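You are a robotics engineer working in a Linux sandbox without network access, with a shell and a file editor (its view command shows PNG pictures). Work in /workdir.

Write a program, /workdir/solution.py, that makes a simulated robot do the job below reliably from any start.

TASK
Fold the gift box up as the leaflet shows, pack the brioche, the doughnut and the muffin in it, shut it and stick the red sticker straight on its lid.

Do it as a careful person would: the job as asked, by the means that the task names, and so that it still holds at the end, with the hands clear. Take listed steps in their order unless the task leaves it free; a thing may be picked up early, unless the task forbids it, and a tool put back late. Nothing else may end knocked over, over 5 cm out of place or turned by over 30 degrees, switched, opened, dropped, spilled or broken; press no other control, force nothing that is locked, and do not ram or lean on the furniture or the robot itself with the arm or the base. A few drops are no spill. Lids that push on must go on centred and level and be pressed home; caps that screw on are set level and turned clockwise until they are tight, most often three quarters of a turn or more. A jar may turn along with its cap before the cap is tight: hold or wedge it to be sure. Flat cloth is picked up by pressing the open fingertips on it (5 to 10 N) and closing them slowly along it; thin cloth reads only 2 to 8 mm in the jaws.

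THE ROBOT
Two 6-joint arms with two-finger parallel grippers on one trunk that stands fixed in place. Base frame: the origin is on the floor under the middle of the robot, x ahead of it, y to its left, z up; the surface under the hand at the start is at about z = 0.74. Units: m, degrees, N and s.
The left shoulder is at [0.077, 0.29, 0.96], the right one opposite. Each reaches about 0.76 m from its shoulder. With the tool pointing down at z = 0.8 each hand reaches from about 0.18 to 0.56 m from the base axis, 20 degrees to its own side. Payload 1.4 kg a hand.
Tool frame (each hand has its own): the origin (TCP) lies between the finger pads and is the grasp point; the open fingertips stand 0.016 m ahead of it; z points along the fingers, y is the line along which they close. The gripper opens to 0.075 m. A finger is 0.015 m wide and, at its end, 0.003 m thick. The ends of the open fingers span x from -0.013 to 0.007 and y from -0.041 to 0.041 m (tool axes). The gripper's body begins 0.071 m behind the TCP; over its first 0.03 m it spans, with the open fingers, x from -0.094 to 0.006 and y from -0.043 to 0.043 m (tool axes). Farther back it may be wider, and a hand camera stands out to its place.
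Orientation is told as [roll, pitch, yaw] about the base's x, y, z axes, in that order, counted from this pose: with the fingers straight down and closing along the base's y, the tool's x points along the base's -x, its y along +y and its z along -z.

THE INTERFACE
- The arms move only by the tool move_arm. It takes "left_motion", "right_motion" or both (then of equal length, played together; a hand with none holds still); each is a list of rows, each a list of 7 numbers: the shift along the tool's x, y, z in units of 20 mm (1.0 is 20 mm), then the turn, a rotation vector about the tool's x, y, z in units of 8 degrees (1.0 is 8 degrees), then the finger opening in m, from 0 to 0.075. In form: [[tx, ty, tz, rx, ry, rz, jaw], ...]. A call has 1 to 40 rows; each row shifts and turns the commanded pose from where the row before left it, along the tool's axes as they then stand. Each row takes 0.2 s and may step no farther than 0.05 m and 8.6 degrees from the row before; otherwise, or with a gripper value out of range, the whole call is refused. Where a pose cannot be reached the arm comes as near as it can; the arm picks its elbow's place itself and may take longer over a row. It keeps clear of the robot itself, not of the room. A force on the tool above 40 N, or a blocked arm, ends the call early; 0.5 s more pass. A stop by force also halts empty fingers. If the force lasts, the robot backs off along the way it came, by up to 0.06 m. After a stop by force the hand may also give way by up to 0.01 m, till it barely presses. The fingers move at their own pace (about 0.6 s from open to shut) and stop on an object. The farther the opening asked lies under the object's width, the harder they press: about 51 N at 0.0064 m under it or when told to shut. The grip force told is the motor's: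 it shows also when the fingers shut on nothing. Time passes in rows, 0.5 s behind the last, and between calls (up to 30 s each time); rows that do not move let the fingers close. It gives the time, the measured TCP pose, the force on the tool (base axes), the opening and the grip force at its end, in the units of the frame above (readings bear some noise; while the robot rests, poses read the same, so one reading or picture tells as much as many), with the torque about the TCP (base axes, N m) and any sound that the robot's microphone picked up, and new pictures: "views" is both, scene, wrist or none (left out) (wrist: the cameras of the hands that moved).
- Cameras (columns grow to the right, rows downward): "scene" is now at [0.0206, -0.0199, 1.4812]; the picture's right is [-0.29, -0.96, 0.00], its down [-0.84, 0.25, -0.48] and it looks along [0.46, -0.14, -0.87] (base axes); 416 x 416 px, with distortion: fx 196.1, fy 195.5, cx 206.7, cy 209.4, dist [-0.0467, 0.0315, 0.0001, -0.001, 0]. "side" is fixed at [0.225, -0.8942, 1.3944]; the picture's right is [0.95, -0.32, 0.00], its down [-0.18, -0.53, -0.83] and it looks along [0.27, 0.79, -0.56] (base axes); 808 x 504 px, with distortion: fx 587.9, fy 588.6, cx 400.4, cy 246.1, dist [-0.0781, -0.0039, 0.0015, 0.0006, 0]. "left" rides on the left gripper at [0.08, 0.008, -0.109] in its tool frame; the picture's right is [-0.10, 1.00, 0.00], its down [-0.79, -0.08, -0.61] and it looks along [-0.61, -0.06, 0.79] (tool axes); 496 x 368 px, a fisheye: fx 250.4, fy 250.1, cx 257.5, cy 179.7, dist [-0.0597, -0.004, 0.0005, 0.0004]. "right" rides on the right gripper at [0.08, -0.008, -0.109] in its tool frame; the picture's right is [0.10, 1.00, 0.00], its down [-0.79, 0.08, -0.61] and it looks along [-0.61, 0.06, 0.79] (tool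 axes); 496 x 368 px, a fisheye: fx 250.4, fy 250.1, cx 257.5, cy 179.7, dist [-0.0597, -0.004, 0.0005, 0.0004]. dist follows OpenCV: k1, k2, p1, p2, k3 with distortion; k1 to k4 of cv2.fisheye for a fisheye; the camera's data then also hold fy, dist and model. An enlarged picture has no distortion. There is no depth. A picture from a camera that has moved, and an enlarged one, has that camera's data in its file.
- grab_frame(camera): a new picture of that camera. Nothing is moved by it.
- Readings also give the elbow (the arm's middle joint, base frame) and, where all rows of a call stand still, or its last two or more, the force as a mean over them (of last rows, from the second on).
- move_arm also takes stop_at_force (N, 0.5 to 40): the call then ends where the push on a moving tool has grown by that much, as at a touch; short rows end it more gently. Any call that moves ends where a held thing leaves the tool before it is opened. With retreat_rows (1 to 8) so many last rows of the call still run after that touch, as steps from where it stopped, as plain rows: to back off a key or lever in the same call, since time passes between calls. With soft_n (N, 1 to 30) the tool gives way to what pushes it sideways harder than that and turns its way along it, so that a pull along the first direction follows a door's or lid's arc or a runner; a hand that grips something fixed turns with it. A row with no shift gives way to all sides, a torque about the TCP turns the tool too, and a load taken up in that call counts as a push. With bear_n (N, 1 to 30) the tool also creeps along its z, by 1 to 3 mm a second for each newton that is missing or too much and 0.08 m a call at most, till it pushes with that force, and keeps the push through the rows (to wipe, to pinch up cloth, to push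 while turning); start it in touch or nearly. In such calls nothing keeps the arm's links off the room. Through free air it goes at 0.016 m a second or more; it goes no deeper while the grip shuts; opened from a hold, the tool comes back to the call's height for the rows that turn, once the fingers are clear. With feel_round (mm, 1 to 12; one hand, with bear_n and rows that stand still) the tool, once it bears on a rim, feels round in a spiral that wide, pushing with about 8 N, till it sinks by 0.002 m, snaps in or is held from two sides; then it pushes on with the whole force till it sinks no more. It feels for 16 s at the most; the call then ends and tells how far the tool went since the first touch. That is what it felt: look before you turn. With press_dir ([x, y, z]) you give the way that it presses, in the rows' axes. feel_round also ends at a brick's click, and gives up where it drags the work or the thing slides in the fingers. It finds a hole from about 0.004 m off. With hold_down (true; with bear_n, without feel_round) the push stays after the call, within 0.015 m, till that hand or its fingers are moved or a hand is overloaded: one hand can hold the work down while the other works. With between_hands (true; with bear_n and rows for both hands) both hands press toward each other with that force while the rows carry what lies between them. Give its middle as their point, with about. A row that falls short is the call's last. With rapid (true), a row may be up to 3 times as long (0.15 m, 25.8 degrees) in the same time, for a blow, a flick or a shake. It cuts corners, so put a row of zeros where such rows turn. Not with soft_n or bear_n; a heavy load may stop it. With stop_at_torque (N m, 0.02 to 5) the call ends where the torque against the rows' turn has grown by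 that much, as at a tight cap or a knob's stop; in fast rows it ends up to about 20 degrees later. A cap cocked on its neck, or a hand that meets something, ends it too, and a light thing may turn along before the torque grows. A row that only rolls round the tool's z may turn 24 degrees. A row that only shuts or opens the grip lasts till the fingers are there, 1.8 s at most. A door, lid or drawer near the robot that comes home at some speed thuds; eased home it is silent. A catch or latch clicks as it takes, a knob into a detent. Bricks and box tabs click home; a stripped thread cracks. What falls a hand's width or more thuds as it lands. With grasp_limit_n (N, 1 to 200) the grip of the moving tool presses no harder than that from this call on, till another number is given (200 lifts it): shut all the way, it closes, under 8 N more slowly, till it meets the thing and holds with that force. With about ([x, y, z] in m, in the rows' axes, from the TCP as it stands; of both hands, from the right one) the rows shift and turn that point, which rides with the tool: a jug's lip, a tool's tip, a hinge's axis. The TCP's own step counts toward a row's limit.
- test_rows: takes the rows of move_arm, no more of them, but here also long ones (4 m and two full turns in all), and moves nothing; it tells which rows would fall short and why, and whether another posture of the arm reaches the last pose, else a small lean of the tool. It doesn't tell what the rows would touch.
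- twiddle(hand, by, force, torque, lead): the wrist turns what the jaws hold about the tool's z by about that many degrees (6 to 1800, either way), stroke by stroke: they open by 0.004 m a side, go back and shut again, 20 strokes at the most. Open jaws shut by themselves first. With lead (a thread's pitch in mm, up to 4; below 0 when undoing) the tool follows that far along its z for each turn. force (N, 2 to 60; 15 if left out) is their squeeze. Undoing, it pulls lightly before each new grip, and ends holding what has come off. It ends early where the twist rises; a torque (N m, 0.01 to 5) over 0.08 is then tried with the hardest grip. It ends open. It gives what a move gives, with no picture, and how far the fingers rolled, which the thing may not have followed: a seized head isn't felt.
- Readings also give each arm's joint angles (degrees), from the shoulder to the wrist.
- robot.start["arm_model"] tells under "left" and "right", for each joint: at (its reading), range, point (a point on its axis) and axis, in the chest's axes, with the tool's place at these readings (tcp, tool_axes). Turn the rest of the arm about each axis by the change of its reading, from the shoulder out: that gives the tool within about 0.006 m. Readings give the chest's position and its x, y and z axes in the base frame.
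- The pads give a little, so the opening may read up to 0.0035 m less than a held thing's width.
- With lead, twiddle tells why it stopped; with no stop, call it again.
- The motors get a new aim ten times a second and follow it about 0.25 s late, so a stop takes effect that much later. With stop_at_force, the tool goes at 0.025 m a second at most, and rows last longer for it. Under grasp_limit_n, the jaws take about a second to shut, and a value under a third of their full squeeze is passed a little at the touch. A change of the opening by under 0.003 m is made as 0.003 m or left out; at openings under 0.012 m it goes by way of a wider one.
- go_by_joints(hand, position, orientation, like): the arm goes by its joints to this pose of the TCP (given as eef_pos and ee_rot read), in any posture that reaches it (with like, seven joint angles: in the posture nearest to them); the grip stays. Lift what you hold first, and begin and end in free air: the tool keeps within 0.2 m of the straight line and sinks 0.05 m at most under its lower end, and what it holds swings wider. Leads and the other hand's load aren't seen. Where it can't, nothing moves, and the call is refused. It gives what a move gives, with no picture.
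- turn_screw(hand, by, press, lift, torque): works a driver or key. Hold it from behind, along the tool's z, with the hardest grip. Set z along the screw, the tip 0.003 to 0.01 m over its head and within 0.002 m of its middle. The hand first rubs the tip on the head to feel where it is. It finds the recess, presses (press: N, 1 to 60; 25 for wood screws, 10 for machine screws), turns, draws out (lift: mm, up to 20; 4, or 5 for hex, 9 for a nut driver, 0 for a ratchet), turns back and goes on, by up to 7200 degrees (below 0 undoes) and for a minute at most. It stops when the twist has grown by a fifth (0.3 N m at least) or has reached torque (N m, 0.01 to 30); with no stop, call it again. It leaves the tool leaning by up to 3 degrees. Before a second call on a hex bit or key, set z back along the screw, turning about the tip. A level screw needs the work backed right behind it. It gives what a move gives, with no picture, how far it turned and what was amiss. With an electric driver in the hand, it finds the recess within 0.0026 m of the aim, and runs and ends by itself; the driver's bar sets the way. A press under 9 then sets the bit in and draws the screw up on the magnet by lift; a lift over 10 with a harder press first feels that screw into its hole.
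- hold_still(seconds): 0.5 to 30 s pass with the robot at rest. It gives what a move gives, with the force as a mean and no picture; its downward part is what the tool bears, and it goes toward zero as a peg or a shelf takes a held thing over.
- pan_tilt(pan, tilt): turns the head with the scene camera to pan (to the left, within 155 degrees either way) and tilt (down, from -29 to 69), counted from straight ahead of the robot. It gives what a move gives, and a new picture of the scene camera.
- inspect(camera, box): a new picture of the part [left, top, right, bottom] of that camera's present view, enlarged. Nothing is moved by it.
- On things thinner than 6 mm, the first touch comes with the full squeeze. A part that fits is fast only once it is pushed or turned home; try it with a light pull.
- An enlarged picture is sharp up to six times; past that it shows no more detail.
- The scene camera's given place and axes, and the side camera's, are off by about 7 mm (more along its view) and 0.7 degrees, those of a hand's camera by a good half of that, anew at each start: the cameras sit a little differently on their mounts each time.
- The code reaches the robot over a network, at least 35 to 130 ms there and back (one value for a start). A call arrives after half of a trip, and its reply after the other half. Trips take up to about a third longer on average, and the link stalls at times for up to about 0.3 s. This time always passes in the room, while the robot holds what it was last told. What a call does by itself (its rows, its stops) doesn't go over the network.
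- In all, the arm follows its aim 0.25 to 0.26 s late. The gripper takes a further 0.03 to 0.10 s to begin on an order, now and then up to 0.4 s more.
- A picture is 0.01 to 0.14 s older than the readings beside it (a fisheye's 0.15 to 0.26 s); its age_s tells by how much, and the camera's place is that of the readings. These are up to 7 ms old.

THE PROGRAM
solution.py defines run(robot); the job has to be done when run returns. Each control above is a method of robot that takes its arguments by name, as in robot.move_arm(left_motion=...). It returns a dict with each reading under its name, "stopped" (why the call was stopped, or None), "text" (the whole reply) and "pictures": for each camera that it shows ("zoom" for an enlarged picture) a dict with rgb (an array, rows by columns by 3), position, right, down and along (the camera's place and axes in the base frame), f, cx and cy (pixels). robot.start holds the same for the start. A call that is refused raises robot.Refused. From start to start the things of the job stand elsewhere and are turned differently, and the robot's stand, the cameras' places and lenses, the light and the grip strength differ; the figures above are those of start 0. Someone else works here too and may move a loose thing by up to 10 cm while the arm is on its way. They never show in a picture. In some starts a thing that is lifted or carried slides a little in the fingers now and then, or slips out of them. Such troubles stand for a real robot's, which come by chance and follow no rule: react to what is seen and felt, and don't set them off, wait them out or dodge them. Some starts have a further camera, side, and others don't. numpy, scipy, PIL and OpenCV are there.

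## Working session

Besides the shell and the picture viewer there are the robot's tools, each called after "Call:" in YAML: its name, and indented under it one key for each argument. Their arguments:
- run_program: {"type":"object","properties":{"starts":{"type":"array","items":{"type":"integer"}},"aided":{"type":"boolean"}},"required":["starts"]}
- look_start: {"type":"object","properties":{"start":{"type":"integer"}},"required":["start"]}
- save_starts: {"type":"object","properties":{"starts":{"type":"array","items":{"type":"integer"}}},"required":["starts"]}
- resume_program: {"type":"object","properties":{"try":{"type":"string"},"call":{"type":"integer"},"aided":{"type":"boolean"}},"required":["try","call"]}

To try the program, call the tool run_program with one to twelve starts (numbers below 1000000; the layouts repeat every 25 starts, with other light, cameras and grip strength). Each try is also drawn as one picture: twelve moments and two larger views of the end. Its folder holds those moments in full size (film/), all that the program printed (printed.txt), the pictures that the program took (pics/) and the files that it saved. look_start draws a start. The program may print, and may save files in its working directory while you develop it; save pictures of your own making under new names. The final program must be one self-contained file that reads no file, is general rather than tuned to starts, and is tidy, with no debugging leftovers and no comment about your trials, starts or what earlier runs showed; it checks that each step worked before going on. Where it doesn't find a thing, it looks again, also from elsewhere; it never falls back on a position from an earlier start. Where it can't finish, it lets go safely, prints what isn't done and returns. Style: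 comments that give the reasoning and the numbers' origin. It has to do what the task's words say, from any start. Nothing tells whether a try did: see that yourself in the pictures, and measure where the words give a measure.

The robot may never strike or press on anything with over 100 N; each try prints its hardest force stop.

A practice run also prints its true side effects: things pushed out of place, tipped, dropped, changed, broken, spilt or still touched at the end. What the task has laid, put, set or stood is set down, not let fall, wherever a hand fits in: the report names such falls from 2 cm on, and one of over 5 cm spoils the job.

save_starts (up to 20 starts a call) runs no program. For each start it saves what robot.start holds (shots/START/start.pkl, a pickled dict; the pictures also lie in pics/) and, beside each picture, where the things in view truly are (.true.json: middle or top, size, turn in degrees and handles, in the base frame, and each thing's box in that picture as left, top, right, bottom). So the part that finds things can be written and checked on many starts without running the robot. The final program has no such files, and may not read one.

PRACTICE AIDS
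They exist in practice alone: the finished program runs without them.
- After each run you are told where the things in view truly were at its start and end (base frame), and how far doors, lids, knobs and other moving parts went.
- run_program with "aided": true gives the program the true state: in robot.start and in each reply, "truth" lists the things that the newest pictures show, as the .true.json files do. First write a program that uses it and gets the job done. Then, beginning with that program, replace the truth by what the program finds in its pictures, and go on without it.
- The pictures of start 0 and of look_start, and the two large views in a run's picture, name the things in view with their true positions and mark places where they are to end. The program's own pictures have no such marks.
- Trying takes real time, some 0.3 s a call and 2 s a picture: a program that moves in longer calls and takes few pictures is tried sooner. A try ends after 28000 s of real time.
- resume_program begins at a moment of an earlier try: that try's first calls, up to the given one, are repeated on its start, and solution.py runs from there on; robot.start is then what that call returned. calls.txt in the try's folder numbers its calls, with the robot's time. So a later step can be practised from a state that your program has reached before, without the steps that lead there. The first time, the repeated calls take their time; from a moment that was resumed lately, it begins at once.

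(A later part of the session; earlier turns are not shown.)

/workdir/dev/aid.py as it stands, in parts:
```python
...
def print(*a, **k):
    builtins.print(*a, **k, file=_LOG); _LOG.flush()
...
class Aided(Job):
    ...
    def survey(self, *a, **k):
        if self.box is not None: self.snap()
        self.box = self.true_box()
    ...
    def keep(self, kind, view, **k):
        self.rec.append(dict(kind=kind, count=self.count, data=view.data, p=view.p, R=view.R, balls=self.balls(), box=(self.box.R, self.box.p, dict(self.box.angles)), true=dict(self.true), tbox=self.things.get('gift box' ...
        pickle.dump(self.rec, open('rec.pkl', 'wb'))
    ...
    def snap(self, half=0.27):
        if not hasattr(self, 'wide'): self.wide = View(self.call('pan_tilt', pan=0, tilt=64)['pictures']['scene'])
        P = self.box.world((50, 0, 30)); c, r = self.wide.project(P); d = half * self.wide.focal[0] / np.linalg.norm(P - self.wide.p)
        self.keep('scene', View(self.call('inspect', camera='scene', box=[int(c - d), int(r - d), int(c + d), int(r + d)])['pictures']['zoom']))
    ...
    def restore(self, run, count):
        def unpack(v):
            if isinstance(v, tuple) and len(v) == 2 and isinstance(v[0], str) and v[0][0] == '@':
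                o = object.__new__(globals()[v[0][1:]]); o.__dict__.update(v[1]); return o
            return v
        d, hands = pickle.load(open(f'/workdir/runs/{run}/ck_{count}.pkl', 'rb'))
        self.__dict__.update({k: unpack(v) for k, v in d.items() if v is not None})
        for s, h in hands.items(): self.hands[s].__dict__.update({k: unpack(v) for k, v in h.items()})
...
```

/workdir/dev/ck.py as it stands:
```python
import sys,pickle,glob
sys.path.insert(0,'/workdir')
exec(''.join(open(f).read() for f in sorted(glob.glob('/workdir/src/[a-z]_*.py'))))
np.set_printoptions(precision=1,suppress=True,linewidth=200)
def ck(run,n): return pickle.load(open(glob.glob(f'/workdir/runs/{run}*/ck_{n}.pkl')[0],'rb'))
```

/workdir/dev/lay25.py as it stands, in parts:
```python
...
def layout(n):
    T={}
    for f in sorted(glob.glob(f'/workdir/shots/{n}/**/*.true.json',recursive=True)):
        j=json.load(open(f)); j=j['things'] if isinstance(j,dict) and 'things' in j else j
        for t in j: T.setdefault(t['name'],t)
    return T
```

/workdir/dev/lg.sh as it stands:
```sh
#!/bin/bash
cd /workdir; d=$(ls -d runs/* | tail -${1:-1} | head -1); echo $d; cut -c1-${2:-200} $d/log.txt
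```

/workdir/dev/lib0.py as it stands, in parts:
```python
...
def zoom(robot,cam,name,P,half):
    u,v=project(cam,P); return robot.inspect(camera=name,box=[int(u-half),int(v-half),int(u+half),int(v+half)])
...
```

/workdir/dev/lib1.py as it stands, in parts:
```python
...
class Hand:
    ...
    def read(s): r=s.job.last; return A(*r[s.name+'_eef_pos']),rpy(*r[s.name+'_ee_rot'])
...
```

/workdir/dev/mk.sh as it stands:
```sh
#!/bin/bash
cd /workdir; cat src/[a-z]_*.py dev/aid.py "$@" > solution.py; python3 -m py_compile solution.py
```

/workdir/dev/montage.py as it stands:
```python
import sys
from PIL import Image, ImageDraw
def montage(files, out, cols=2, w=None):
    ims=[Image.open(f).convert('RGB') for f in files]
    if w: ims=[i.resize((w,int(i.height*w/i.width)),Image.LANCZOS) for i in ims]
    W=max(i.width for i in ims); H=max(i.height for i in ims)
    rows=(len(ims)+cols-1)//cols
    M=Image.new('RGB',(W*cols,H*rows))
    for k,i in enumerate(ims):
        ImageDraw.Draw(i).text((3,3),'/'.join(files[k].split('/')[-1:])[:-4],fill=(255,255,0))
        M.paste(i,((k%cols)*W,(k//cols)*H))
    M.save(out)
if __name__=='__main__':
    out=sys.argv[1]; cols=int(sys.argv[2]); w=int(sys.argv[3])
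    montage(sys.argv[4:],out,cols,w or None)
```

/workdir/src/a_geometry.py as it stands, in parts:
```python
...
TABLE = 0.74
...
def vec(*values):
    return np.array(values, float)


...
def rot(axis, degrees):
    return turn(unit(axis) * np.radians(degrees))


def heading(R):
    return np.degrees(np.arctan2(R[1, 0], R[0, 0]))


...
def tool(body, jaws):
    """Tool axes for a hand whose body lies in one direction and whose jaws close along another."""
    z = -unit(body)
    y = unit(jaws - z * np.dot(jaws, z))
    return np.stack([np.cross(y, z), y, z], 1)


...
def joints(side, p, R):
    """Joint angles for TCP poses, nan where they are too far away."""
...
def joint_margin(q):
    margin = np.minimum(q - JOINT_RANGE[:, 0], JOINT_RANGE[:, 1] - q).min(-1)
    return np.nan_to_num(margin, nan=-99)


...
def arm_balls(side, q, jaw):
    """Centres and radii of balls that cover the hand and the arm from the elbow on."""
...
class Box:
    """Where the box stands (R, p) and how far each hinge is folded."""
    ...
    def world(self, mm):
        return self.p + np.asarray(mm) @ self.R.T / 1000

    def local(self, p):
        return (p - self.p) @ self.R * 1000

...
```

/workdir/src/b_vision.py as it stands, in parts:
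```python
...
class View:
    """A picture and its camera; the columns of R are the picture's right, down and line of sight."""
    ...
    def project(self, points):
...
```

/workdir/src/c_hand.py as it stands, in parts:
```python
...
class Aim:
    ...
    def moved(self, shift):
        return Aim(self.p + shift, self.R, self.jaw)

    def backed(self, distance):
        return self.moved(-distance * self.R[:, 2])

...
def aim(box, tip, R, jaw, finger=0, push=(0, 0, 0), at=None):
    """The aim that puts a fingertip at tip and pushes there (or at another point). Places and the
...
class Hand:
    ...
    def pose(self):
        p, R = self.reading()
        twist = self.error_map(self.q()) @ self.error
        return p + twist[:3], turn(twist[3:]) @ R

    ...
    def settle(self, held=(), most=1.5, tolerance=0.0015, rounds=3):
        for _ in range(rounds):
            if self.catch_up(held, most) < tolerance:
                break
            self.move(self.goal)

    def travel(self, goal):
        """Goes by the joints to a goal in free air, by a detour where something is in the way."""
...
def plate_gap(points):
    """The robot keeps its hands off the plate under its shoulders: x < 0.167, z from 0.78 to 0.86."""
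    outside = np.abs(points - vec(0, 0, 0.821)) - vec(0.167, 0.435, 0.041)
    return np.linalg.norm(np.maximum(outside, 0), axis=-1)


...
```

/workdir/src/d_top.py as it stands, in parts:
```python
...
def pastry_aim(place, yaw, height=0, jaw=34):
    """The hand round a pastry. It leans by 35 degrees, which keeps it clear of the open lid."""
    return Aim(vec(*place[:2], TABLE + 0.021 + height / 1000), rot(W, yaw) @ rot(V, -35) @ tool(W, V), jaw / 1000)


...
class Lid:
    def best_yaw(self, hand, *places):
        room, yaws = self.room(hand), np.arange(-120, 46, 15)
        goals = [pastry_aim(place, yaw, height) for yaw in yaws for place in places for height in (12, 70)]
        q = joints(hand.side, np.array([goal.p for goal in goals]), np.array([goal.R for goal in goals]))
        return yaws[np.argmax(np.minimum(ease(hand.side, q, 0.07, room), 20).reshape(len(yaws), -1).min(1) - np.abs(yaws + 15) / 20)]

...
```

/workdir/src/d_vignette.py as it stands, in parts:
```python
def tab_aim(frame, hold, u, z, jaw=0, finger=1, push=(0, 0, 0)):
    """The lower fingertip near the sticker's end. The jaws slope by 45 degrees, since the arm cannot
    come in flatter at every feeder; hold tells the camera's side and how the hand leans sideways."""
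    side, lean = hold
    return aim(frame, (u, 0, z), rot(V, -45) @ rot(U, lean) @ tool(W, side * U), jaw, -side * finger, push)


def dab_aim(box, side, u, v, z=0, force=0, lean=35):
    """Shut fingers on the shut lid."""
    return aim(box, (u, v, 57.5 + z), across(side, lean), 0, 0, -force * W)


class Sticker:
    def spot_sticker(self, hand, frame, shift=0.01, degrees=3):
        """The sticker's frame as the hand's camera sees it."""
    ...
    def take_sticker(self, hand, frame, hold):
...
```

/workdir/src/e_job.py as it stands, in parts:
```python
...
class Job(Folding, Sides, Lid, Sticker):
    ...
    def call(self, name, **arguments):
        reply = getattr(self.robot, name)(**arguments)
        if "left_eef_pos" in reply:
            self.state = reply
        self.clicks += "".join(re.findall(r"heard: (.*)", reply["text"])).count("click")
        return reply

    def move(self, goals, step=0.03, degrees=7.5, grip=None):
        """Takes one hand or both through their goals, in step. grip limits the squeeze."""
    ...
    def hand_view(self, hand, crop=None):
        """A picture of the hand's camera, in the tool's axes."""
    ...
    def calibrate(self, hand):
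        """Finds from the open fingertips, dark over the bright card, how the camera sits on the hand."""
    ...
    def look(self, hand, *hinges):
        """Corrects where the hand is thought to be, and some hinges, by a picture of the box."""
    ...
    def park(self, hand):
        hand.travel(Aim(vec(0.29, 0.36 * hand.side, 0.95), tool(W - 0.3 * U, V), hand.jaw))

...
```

```bash
cd /workdir; cat dev/lay25.py; cat runs/058*/log.txt | cut -c1-260; ls runs/058*/pics; cat > /tmp/h.py <<'E'
exec(open('/workdir/dev/ck.py').read())
d,h=ck('055',526)
B=d['box'][1]; B=Box(B['R'],B['p'],B['angles']); print(B.p,heading(B.R))
t=d['things']['red sticker']; F=Box(rot(W,t['yaw']+90),vec(*t['centre'])); print(F.p,heading(F.R))
lid=Box(B.R,B.world((0,0,57.5)))
for side in (1,-1):
  for lean in range(-60,61,15):
    out=[]
    for fr,pts in ((F,((-36,-12),(-25,50),(-40,80))),(lid,((-4.6,50),(-19.5,3),(-45,10)))):
        ms=[]
        for u,z in pts:
            g=tab_aim(fr,(side,lean),u,z); q=joints(-1,g.p,g.R); c,r=arm_balls(-1,q,0.0); ms.append(min(joint_margin(q),np.nan_to_num((plate_gap(c)-r).min()*1000,nan=-99)))
        out.append(np.array(ms))
    print(side,lean,out,q)
E
python3 /tmp/h.py
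```

```text
import json,glob
def layout(n):
    T={}
    for f in sorted(glob.glob(f'/workdir/shots/{n}/**/*.true.json',recursive=True)):
        j=json.load(open(f)); j=j['things'] if isinstance(j,dict) and 'things' in j else j
        for t in j: T.setdefault(t['name'],t)
    return T
sticker [-6.1 -4.6 -2.8] [-0.4  0.7  1.4] 1.0
sticker [0.3 0.9 0.1] [-0.4 -0.1  0.1] 1.0
535 under err [0.7 0.3 0.9] w 36.2 F [ 0.9 -0.1  0.2] inhand [ 3.8 13.9 28.3] onbox [ 206.8 -296.6   75. ] yaw -5.0 tilt 0 [0.815, 0.816] box [0. 0. 0.] lid 91.0
538 shut err [1.3 1.4 1.7] w 0.2 F [ 1.1 -1.3  1. ] inhand [ 2.9 20.8 29.1] onbox [ 208.7 -296.1   86. ] yaw -5.0 tilt 15 [0.815, 0.838] box [0. 0. 0.] lid 91.0
540 peel err [ 3.1 -0.   3.2] w 0.2 F [ 0.1 -0.7 -0.7] inhand [ 4.4 13.4 32.1] onbox [ 201.2 -295.    94. ] yaw -5.0 tilt 31 [0.815, 0.853] box [0. 0. 0.] lid 91.0
542 off err [2.  2.5 2. ] w 0.2 F [ 0.1 -0.3 -0.2] inhand [ 3.4  4.7 33.1] onbox [ 178.6 -291.7  146. ] yaw -5.0 tilt 48 [0.86, 0.912] box [0. 0. 0.] lid 91.0
ds[1], j.hands[-1])
         ~~~~~~~~~~^^^^^^^^^^^^^^^^^^^^^^^^^^^^
  File "solution.py", line 1557, in experiment
    R.travel(tab_aim(lid, (1, 0), -4.6, 55)); j.look(R); R.move(tab_aim(lid, (1, 0), -4.6, 50)); R.settle(); j.tell('over'); j.zoom(lid.p, .13)
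    ~~~~~~~~^^^^^^^^^^^^^^^^^^^^^^^^^^^^^^^^
  File "solution.py", line 646, in travel
    raise Trouble(f"the {self.name} hand cannot reach")
<run_path>.Trouble: the right hand cannot reach

#544 847 X  box[0. 0. 1.] 0 t0 front=89 back=91 lid=91 tuck=88 feL=90 beL=90 innerL=92 outerL=90 topL=88 wingL=95 feR=90 beR=90 innerR=94 outerR=90 topR=85 wingR=96 tab[111.2   0.2] tab[-110.3    0.5]
589_right.json
589_right.png
592_right.json
592_right.png
597_right.json
597_right.png
600_right.json
600_right.png
602_right.json
602_right.png
604_right.json
604_right.png
605_zoom.json
605_zoom.png
[ 0.3 -0.1  0.7] -15.000000000000002
[ 0.5 -0.5  0.8] -19.999999999999996
1 -60 [array([-23.5, -21.5, -24.2]), array([-30.1, -29. , -27.2])] [  61.4   65.2   72.3  107.5  123.2 -145.2]
1 -45 [array([5.1, 6.1, 4.7]), array([-40.9, -38.8, -35.4])] [  63.3   50.    93.3   86.4  129.3 -153.4]
1 -30 [array([19. , 19.4, 18.9]), array([-56.1, -52.7, -47.2])] [  64.1   35.3  113.1   63.1  134.1 -165.2]
1 -15 [array([27.1, 27.8, 27.8]), array([-48.6, -52.9, -60.5])] [ 63.2  21.1 132.6  35.8 136.2 178.5]
1 0 [array([29. , 34.7, 35.1]), array([-28.6, -32.8, -40.8])] [ 59.7   9.5 151.6   4.  133.  158.8]
1 15 [array([35.6, 41.1, 40.6]), array([-12.4, -15.5, -21.9])] [ 51.9   7.3 167.5 -31.4 121.8 139.9]
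1 30 [array([43.5, 43.9, 43.3]), array([-1.3, -3.4, -7.8])] [ 39.1  24.9 176.6 -72.8 101.7 125.8]
1 45 [array([29.3, 29.5, 29.2]), array([  3.9,  -9.1, -17.8])] [  23.8   51.1  175.7 -105.8   76.3  117.1]
1 60 [array([19.1, 19. , 19.2]), array([  3.2, -20.1, -27.2])] [  11.7   63.9  167.9 -115.2   52.   113.7]
-1 -60 [array([19. , 18.9, 19. ]), array([-99. , -99. , -36.8])] [ 56.   93.9  24.7 124.8 128.   31.9]
-1 -45 [array([29.5, 29.7, 29.4]), array([-10.4,  -5.2,  -6.1])] [ 59.2  69.9  63.4  94.1 132.4  23. ]
-1 -30 [array([43.9, 44.3, 43.8]), array([16.9, 22.5, 19.1])] [ 61.7  53.   87.6  68.9 135.3  11.9]
-1 -15 [array([35.1, 40.6, 40.1]), array([41.2, 41.3, 36.5])] [ 63.5  37.7 109.   43.  136.1  -1.1]
-1 0 [array([28.7, 34. , 34.3]), array([45.8, 37.4, 25.9])] [ 64.1  24.3 128.9  16.1 134.  -15.2]
-1 15 [array([27. , 27.1, 27. ]), array([32. , 28.3, 18.7])] [ 62.9  14.  146.9 -11.  127.9 -28.9]
-1 30 [array([18. , 18.5, 17.9]), array([18. , 14. , 12.7])] [ 58.8   9.8 162.3 -38.9 116.6 -40.6]
-1 45 [array([3.7, 4.7, 3.3]), array([7.4, 4.1, 1.3])] [ 50.3  18.3 173.7 -71.5  99.1 -49.4]
-1 60 [array([-25.6, -23.6, -26.4]), array([  1.9, -16.6, -23.1])] [  36.8   44.7  177.8 -111.1   75.1  -54.9]
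```

```bash
cd /workdir; cat >> src/d_vignette.py <<'E'

    def place_sticker(self, hand, hold):
        box, other = self.box, self.hands[-hand.side]
        dab = lambda *args: dab_aim(box, other.side, *args)
        lid = Box(box.R, box.world((0, 0, 57.5)))
        hand.travel(tab_aim(lid, hold, 0, 60))
        self.look(hand)
        hand.move(tab_aim(lid, hold, 0, 48))
        hand.settle()
        other.travel(dab(25, 45, 30))
        self.look(other)
        self.tell("over", False)
        # The sticker hangs straight on from the pads, so it belongs 17 mm beyond the fingertips.
        R = lid.R @ rot(V, 45)
        hanging = Box(R, lid.world((0, 0, 48)) + 0.017 * R[:, 0])
        seen = self.spot_sticker(other, hanging, (0.006, 0.006, 0.003), (2, 8, 4))
        off = hanging.local(seen.p)
        free, twist = 52 + off[0], heading(R.T @ seen.R)
        print("in hand", off, twist)
        frame = Box(lid.R @ rot(W, -twist), lid.world((0, -off[1], 0)))
        # With its far edge on the lid, the sticker rolls down from an arc that keeps its length.
        arc = [tab_aim(frame, hold, 35 - free * along, z) for along, z in ((0.7, 44), (0.7, 37), (0.81, 29), (0.9, 19), (0.95, 10), (0.98, 5))]
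        hand.move(arc[0])
        hand.settle()
        hand.move(*arc[1:4], step=0.004)
        self.tell("arc", False); self.zoom(lid.p)
        hand.move(*arc[4:], step=0.004)
        self.tell("down", False); self.zoom(lid.p)
        other.move(dab(20, 0, 12), dab(20, 0, 0), dab(20, 0, 0, 4), step=0.01)
        self.tell("held", False)
        hand.move(tab_aim(frame, hold, 35 - free, 4, 12), step=0.003)
        self.tell("open", False); self.zoom(lid.p)
        hand.move(tab_aim(frame, hold, -50, 5, 12), step=0.005)
        self.tell("out", False); self.zoom(lid.p)
        self.park(hand)
        for u, v in ((0, 0), (-25, 0), (-25, 20), (-25, -20), (25, 20), (25, -20)):
            other.move(other.goal.backed(0), other.goal.moved(0.008 * W), dab(u, v, 8), dab(u, v, 0), dab(u, v, 0, 4), step=0.012)
            self.tell("dab", False)
        other.move(other.goal.moved(0.04 * W))
E
cat > dev/e27.py <<'E'
def experiment(j, L, R):
    j.restore('055_start18', 526)
    t = j.things['red sticker']; F = Box(rot(W, t['yaw'] + 90), vec(*t['centre']))
    j.take_sticker(R, F, (-1, -8))
    j.place_sticker(R, (-1, -8)); j.park(L); j.snap(.15); j.tell('end', False); j.zoom(j.box.p + .05 * W); print(j.things['red sticker'])
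E
dev/mk.sh dev/e27.py
```

```text
(no output)
```

Call:
resume_program:
  try: "055_start18"
  call: 526
  aided: true

```text
start 18: the program ran to its end; ended at 895 s after 49 calls; force stops 0; side effects: none; picture: runs/059_start18/film.png
truly, at the start (base frame, m): gift box middle [0.347, -0.084, 0.741], turned -59.0 degrees; brioche middle [0.295, 0.195, 0.757]; gift box inside top [0.35, -0.082, 0.742], turned -59.0 degrees; doughnut middle [0.386, 0.196, 0.758]; muffin middle [0.475, 0.192, 0.758]; red sticker middle [0.473, -0.453, 0.815], turned -110.0 degrees; gift box left back ear middle [0.343, 0.073, 0.741], turned to 0.0 degrees (shut 90.0, open 0.0); gift box left inner wall middle [0.241, 0.09, 0.741], turned to 0.0 degrees (shut 90.0, open 0.0); gift box left wall top middle [0.256, 0.065, 0.741], turned to 0.0 degrees (shut 90.0, open 0.0); cocoa bun packet middle [0.355, -0.74, 0.819], turned -90.0 degrees; gift box left outer wall middle [0.272, 0.039, 0.741], turned to 0.0 degrees (shut 90.0, open 0.0); gift box left lid wing middle [0.417, 0.108, 0.741], turned to 0.0 degrees (shut 90.0, open 0.0); label feeder middle [0.518, -0.469, 0.777], turned -110.0 degrees; sugared bun packet middle [0.445, -0.74, 0.819], turned -85.0 degrees; gift box left front ear middle [0.209, -0.009, 0.741], turned to -0.0 degrees (shut 90.0, open 0.0); gift box back wall middle [0.415, -0.043, 0.741], turned to -0.0 degrees (shut 90.0, open 0.0)
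truly, at the end (base frame, m): red sticker middle [0.349, -0.112, 0.796], turned -104.0 degrees; gift box right wall top middle [0.318, -0.222, 0.797], turned to 85.2 degrees (shut 90.0, open 0.0); gift box right outer wall middle [0.317, -0.224, 0.769], turned to 89.5 degrees (shut 90.0, open 0.0); gift box right inner wall middle [0.319, -0.219, 0.77], turned to 94.0 degrees (shut 90.0, open 0.0); gift box right lid wing middle [0.32, -0.214, 0.774], turned to 95.5 degrees (shut 90.0, open 0.0); gift box lid middle [0.349, -0.113, 0.795], turned to 91.1 degrees (shut 90.0, open 0.0); label feeder middle [0.518, -0.469, 0.777], turned -110.0 degrees; gift box back wall middle [0.398, -0.126, 0.769], turned to 91.2 degrees (shut 90.0, open 0.0); gift box front wall middle [0.298, -0.098, 0.769], turned to 89.3 degrees (shut 90.0, open 0.0); gift box tuck flap middle [0.3, -0.099, 0.768], turned to 88.4 degrees (shut 90.0, open 0.0); gift box left wall top middle [0.379, -0.003, 0.797], turned to 88.1 degrees (shut 90.0, open 0.0); gift box left lid wing middle [0.376, -0.011, 0.774], turned to 95.2 degrees (shut 90.0, open 0.0); gift box left inner wall middle [0.378, -0.005, 0.77], turned to 91.9 degrees (shut 90.0, open 0.0); gift box left outer wall middle [0.38, -0.001, 0.769], turned to 89.5 degrees (shut 90.0, open 0.0); cocoa bun packet middle [0.355, -0.74, 0.819], turned -90.0 degrees; sugared bun packet middle [0.445, -0.74, 0.819], turned -85.0 degrees
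truly, parts that move: gift box left back ear turns from 90 (shut) to 0 (open) degrees: 0 at the start, 0 to 0 on the way, 0 at the end; gift box left inner wall turns from 90 (shut) to 0 (open) degrees: 0 at the start, 0 to 92 on the way, 91.9 at the end; gift box left wall top turns from 90 (shut) to 0 (open) degrees: 0 at the start, 0 to 88.1 on the way, 88.1 at the end; gift box left outer wall turns from 90 (shut) to 0 (open) degrees: 0 at the start, 0 to 89.6 on the way, 89.5 at the end; gift box left lid wing turns from 90 (shut) to 0 (open) degrees: 0 at the start, 0 to 95.2 on the way, 95.2 at the end; gift box left front ear turns from 90 (shut) to 0 (open) degrees: -0 at the start, -0 to -0 on the way, -0 at the end; gift box back wall turns from 90 (shut) to 0 (open) degrees: -0 at the start, -0 to 91.3 on the way, 91.2 at the end; gift box right wall top turns from 90 (shut) to 0 (open) degrees: 85.2 at the start, 85.2 to 85.2 on the way, 85.2 at the end
```

```bash
cd /workdir; dev/lg.sh 1 260; ls runs/059*/pics/*.png; python3 dev/montage.py dev/m.png 3 520 $(ls runs/059*/pics/*.png | tail -9)
```

```text
runs/059_start18
sticker [-4.5 -0.8 -2. ] [-1.4  0.3  1.1] 1.0
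sticker [-0.2 -1.5 -1.1] [ 0.7 -0.1  0.1] 1.0
536 under err [-0.1  0.3 -1.4] w 36.2 F [ 0.3 -0.5 -0.1] inhand [ -2.2 -15.6  25.7] onbox [ 206.8 -296.6   75. ] yaw -5.0 tilt 0 [0.815, 0.816] box [0. 0. 0.] lid 91.0
539 shut err [-0.  -0.4  1. ] w 0.2 F [-0.2 -0.2 -0.3] inhand [ -3.5 -20.8  29.8] onbox [ 210.  -296.8   84. ] yaw -5.0 tilt 5 [0.815, 0.834] box [0. 0. 0.] lid 91.0
541 peel err [ 4.2 -0.8  3.6] w 0.2 F [ 0.6 -1.2 -0.1] inhand [ -2.6 -14.3  34.2] onbox [ 205.8 -296.8   93. ] yaw -5.0 tilt 28 [0.815, 0.85] box [0. 0. 0.] lid 91.0
543 off err [2.3 0.7 3.7] w 0.2 F [ 1.5 -0.1 -0.8] inhand [-2.8 -3.9 36.6] onbox [ 182.3 -293.8  144. ] yaw -5.0 tilt 47 [0.859, 0.91] box [0. 0. 0.] lid 91.0
   look right share 0.70 d [ 7.  -2.  -0.6] [ 1.   0.4 -0.1] sd [1.4 1.4 0.8] outerL=3
552 over err [ 0.6  0.6 -0.6] w 0.2 F [-0.1 -0.2  0.3] inhand [-2.   1.6 33.8] onbox [12.1  1.2 91. ] yaw -1.0 tilt 46 [0.806, 0.857] box [0. 0. 0.] lid 91.0
sticker [ 1.9  0.8 -3.3] [-0.3  0.3 -1.8] 0.8214285714285714
in hand [ 1.9  0.8 -3.3] -1.8138772990735876
556 arc err [-0.2  0.4  3.1] w 0.2 F [-0.7 -0.6  0.9] inhand [-0.8 -9.5 33.5] onbox [ 5.3 -0.6 74. ] yaw 1.0 tilt 27 [0.797, 0.832] box [0. 0. 0.] lid 91.0
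558 down err [0.7 1.6 3.2] w 0.2 F [ 0.1 -0.9  1.2] inhand [ -0.4 -15.4  29.5] onbox [ 2.9  0.8 67. ] yaw 1.0 tilt 6 [0.797, 0.817] box [0. 0. 0.] lid 91.0
560 held err [0.8 1.6 3.2] w 0.2 F [0.7 0.9 0. ] inhand [ -0.4 -15.3  29.4] onbox [ 2.9  0.8 67. ] yaw 2.0 tilt 10 [0.796, 0.817] box [0. 0. 0.] lid 91.1
561 open err [-1.1  0.5  0.2] w 11.6 F [-0.7  0.5  0.8] inhand [ -1.4 -11.2  28.4] onbox [ 1.9  0.6 65. ] yaw 2.0 tilt 4 [0.796, 0.813] box [-1.  -0.3  0. ] lid 91.1
563 out err [ 0.1  1.2 -0.6] w 11.6 F [ 0.8 -0.3 -0.5] inhand [ -4.  -26.1  52.9] onbox [-0.3  1.  58. ] yaw 2.0 tilt 4 [0.796, 0.8] box [-1.  -0.3  0. ] lid 91.1
566 dab err [-1.5  1.4  2. ] w 11.6 F [-0.3  0.1 -0.5] inhand [-15.4 249.1 162.8] onbox [-0.3  1.  56. ] yaw 2.0 tilt 2 [0.794, 0.798] box [-1.  -0.3  0. ] lid 91.1
567 dab err [-1.4  1.5  2.1] w 11.6 F [-1.1  0.4 -0.7] inhand [-15.3 249.  162.8] onbox [-0.3  1.  56. ] yaw 2.0 tilt 2 [0.794, 0.798] box [-1.  -0.3  0. ] lid 91.1
568 dab err [-1.4  1.4  2.1] w 11.6 F [ 0.  -0.1 -1.4] inhand [-15.3 249.1 162.8] onbox [-0.3  1.  56. ] yaw 2.0 tilt 2 [0.794, 0.798] box [-1.  -0.3  0. ] lid 91.1
569 dab err [-1.3  1.4  2.2] w 11.6 F [-1.5 -0.3  0.4] inhand [-15.2 249.1 162.9] onbox [-0.3  1.  56. ] yaw 2.0 tilt 2 [0.794, 0.798] box [-1.  -0.3  0. ] lid 91.1
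570 dab err [-1.3  1.4  2.3] w 11.6 F [ 0.2  0.8 -0.3] inhand [-14.9 249.1 163. ] onbox [-0.3  1.  56. ] yaw 2.0 tilt 2 [0.795, 0.798] box [-1.  -0.3  0. ] lid 91.1
571 dab err [-1.2  1.4  2.3] w 11.6 F [ 0.8  0.2 -0.2] inhand [-14.8 249.1 163. ] onbox [-0.3  1.  56. ] yaw 2.0 tilt 2 [0.795, 0.798] box [-1.  -0.3  0. ] lid 91.1
574 end err [-1.   1.5  2.6] w 11.6 F [ 0.4  0.  -0.9] inhand [-14.5 249.  163.2] onbox [-0.3  1.  56. ] yaw 2.0 tilt 2 [0.795, 0.798] box [-1.  -0.3  0. ] lid 91.1
{'name': 'red sticker', 'centre': [0.349, -0.112, 0.796], 'size': [0.06, 0.07, 0.0], 'yaw': -104.0, 'tilt': 2, 'foot_top_z': [0.795, 0.798]}
runs/059_start18/pics/589_right.png
runs/059_start18/pics/594_right.png
runs/059_start18/pics/598_right.png
runs/059_start18/pics/601_right.png
runs/059_start18/pics/603_right.png
runs/059_start18/pics/605_right.png
runs/059_start18/pics/607_right.png
runs/059_start18/pics/614_left.png
runs/059_start18/pics/615_left.png
runs/059_start18/pics/619_zoom.png
runs/059_start18/pics/621_zoom.png
runs/059_start18/pics/624_zoom.png
runs/059_start18/pics/626_zoom.png
runs/059_start18/pics/636_zoom.png
runs/059_start18/pics/637_zoom.png
```

View /workdir/dev/m.png

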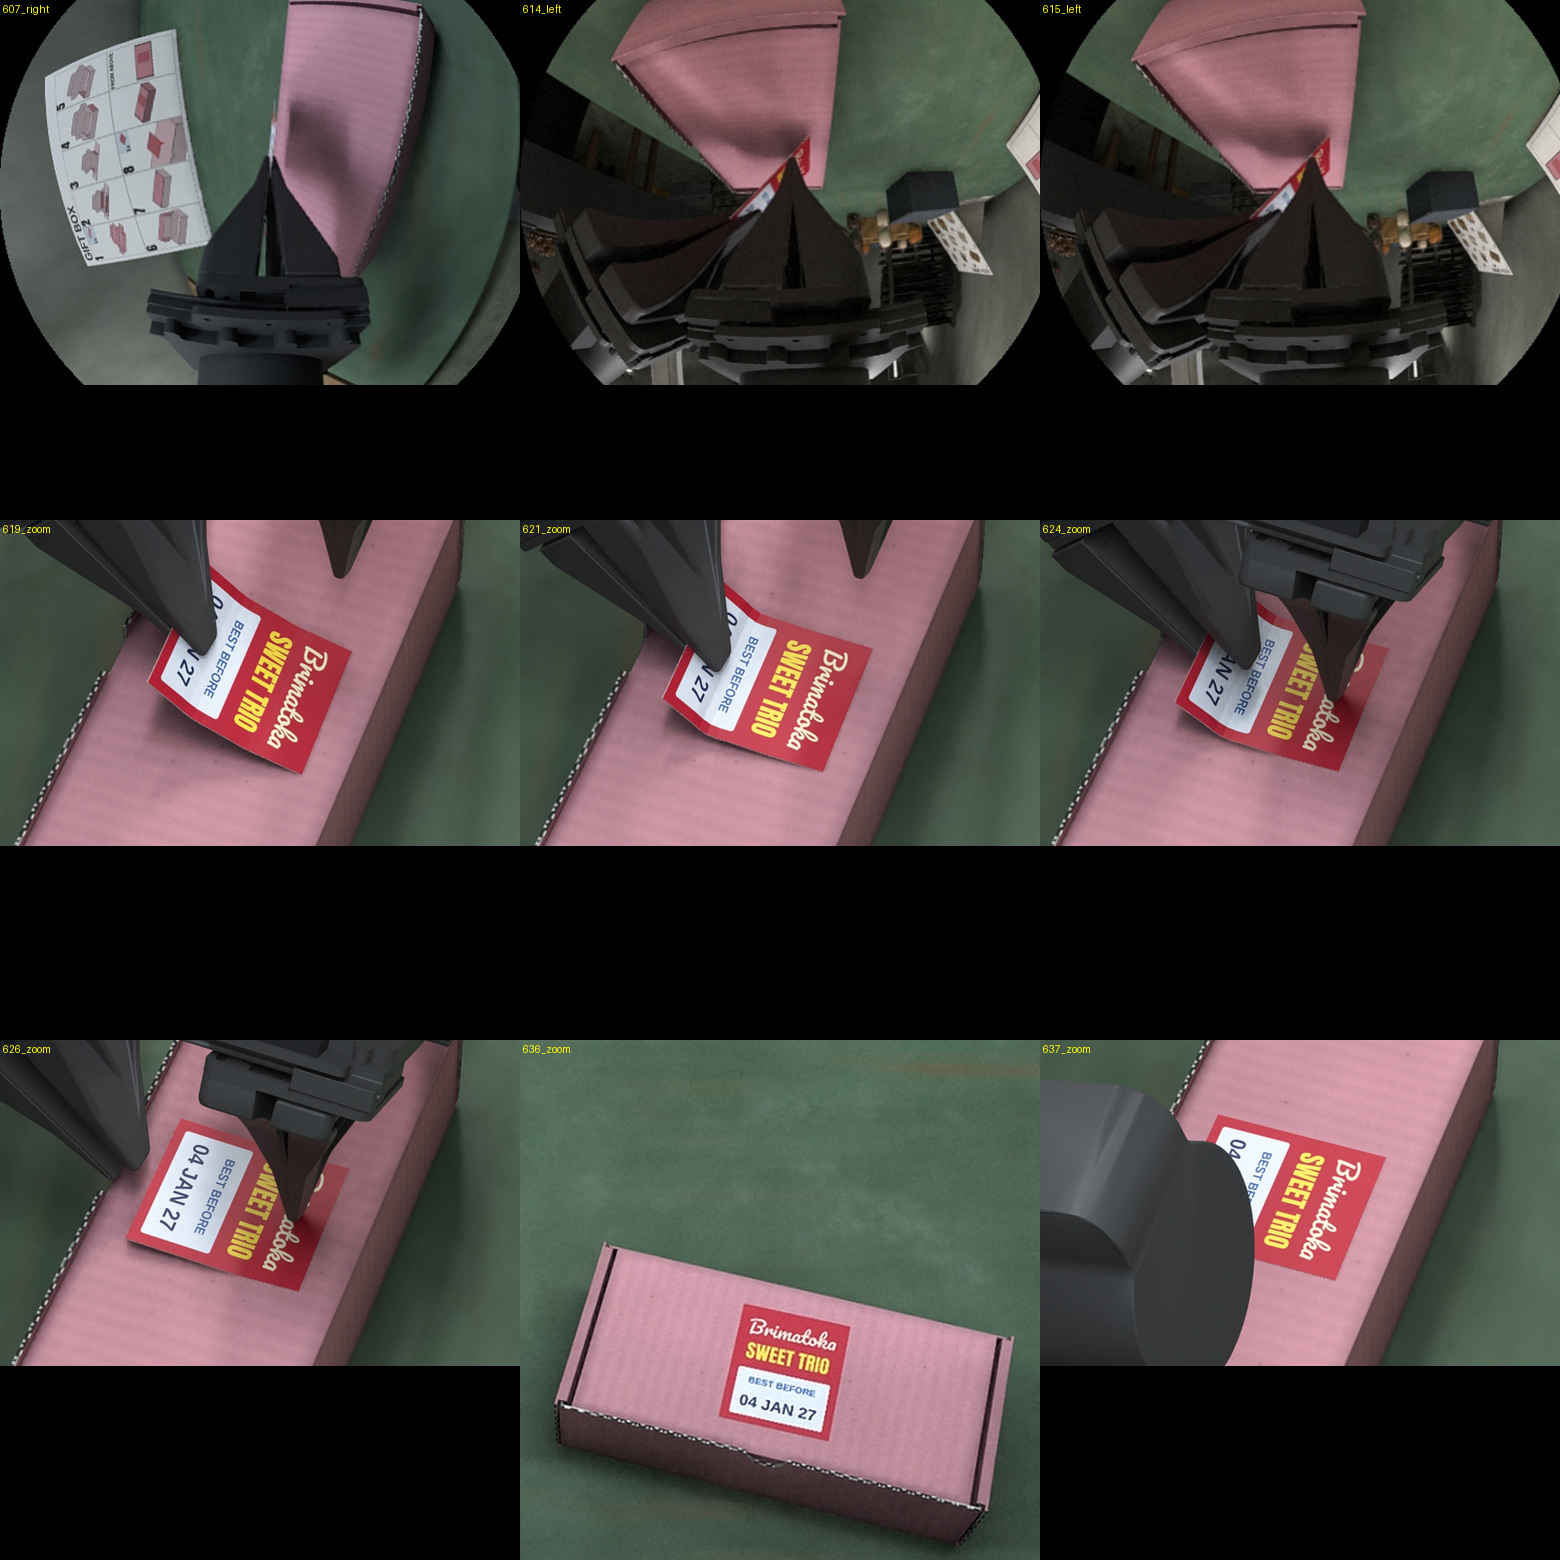

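```bash
cd /workdir; python3 - <<'E'
import cv2,glob,json
for f in sorted(glob.glob('/workdir/runs/059*/pics/*.png'))[-4:]: print(f,cv2.imread(f).shape)
print(open(sorted(glob.glob('/workdir/runs/059*/pics/*zoom.json'))[-2]).read())
exec(open('/workdir/dev/lay25.py').read())
for n in (0,9,23):
    for k,t in layout(n).items():
        if not k.startswith('gift box '): print(n,k,t['centre'],t.get('size'),t.get('yaw'))
E
cat runs/059*/calls.txt | tail -52 | cut -c1-110 | head -30
```

```text
/workdir/runs/059_start18/pics/624_zoom.png (507, 808, 3)
/workdir/runs/059_start18/pics/626_zoom.png (507, 808, 3)
/workdir/runs/059_start18/pics/636_zoom.png (416, 416, 3)
/workdir/runs/059_start18/pics/637_zoom.png (507, 808, 3)
{"position": [0.0196, -0.0, 1.4778], "right": [-0.0002, -1.0, 0.0], "down": [-0.8985, 0.0002, -0.4389], "along": [0.4389, -0.0001, -0.8985], "f": 1115.8, "cx": 38.0, "cy": 253.7, "age_s": 0.015}
0 gift box [0.453, -0.144, 0.741] [0.231, 0.104, 0.002] -75.0
0 brioche [0.395, 0.195, 0.757] None None
0 doughnut [0.486, 0.196, 0.758] None None
0 muffin [0.575, 0.192, 0.758] None None
0 red sticker [0.411, -0.456, 0.815] [0.06, 0.07, 0.0] -96.0
9 gift box [0.466, 0.171, 0.741] [0.231, 0.104, 0.002] -139.0
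9 brioche [0.345, 0.345, 0.757] None None
9 doughnut [0.436, 0.346, 0.758] None None
9 muffin [0.524, 0.338, 0.76] None None
9 red sticker [0.467, -0.347, 0.815] [0.06, 0.07, 0.0] -61.0
9 label feeder [0.509, -0.324, 0.777] [0.12, 0.118, 0.075] -61.0
9 cocoa bun packet [0.405, -0.59, 0.819] [0.114, 0.042, 0.158] -90.0
9 green label clip [0.31, -0.645, 0.777] [0.062, 0.01, 0.03] -90.0
9 sugared bun packet [0.495, -0.59, 0.819] [0.114, 0.042, 0.158] -85.0
23 gift box [0.417, 0.08, 0.741] [0.231, 0.104, 0.002] 55.0
23 brioche [0.293, 0.292, 0.759] None None
23 doughnut [0.383, 0.293, 0.761] None None
23 muffin [0.475, 0.292, 0.758] None None
23 red sticker [0.348, -0.281, 0.815] [0.06, 0.07, 0.0] -97.0
23 label feeder [0.396, -0.286, 0.777] [0.12, 0.118, 0.075] -97.0
23 cocoa bun packet [0.355, -0.64, 0.819] [0.114, 0.042, 0.158] -90.0
524 808.3 s inspect
525 808.4 s inspect
526 829.0 s hold_still
527 832.7 s move_arm
528 832.8 s grab_frame
529 833.6 s move_arm
530 834.4 s move_arm
531 835.2 s move_arm
532 836.0 s move_arm
533 836.1 s grab_frame
534 837.4 s move_arm
535 838.4 s move_arm
536 839.2 s move_arm
537 839.3 s grab_frame
538 840.5 s move_arm
539 841.3 s move_arm
540 841.4 s grab_frame
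541 842.8 s move_arm
542 842.9 s grab_frame
543 845.3 s move_arm
544 845.4 s grab_frame
545 847.9 s move_arm
546 848.0 s grab_frame
547 848.9 s move_arm
548 849.7 s move_arm
549 850.5 s move_arm
550 851.3 s move_arm
551 855.7 s move_arm
552 855.8 s grab_frame
553 856.0 s grab_frame
```

```bash
cd /workdir; cat > dev/e28.py <<'E'
import time
def experiment(j, L, R):
    print('T0', time.time())
    j.survey(); j.park(L); j.park(R)
    wide = j.wide = View(j.call('pan_tilt', pan=0, tilt=64)['pictures']['scene'])
    def crop(tag, P, half):
        c, r = wide.project(P); d = max(35, half * wide.focal[0] / np.linalg.norm(P - wide.p))
        j.keep(tag, View(j.call('inspect', camera='scene', box=[int(c - d), int(r - d), int(c + d), int(r + d)])['pictures']['zoom']), things=dict(j.things))
    j.keep('wide', wide, things=dict(j.things))
    crop('all', vec(.42, -.03, TABLE), .55)
    crop('blank', j.box.world((50, 0, 0)), .3)
    crop('pastries', vec(*j.things['doughnut']['centre']), .2)
    crop('feeder', vec(*j.things['red sticker']['centre']), .1)
    L.travel(aim(j.box, (-10, 15, 95), j.box.R.T @ tool(W - .2 * U, V), 75)); j.calibrate(L); j.look(L)
    for n in ('brioche', 'doughnut', 'muffin'):
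        place = vec(*j.things[n]['centre']); j.skip = n; yaw = j.best_yaw(L, place)
        L.travel(pastry_aim(place, yaw, 60, 72))
        j.keep(n, j.hand_view(L).move(*L.mount).move(*L.pose()[::-1]), things=dict(j.things), tcp=L.pose())
    j.park(L)
    R.travel(aim(j.box, (-10, -15, 95), j.box.R.T @ tool(W - .2 * U, V), 75)); j.calibrate(R); j.look(R)
    print('T1', time.time(), j.state['clock'])
E
dev/mk.sh dev/e28.py
```

```text
(no output)
```

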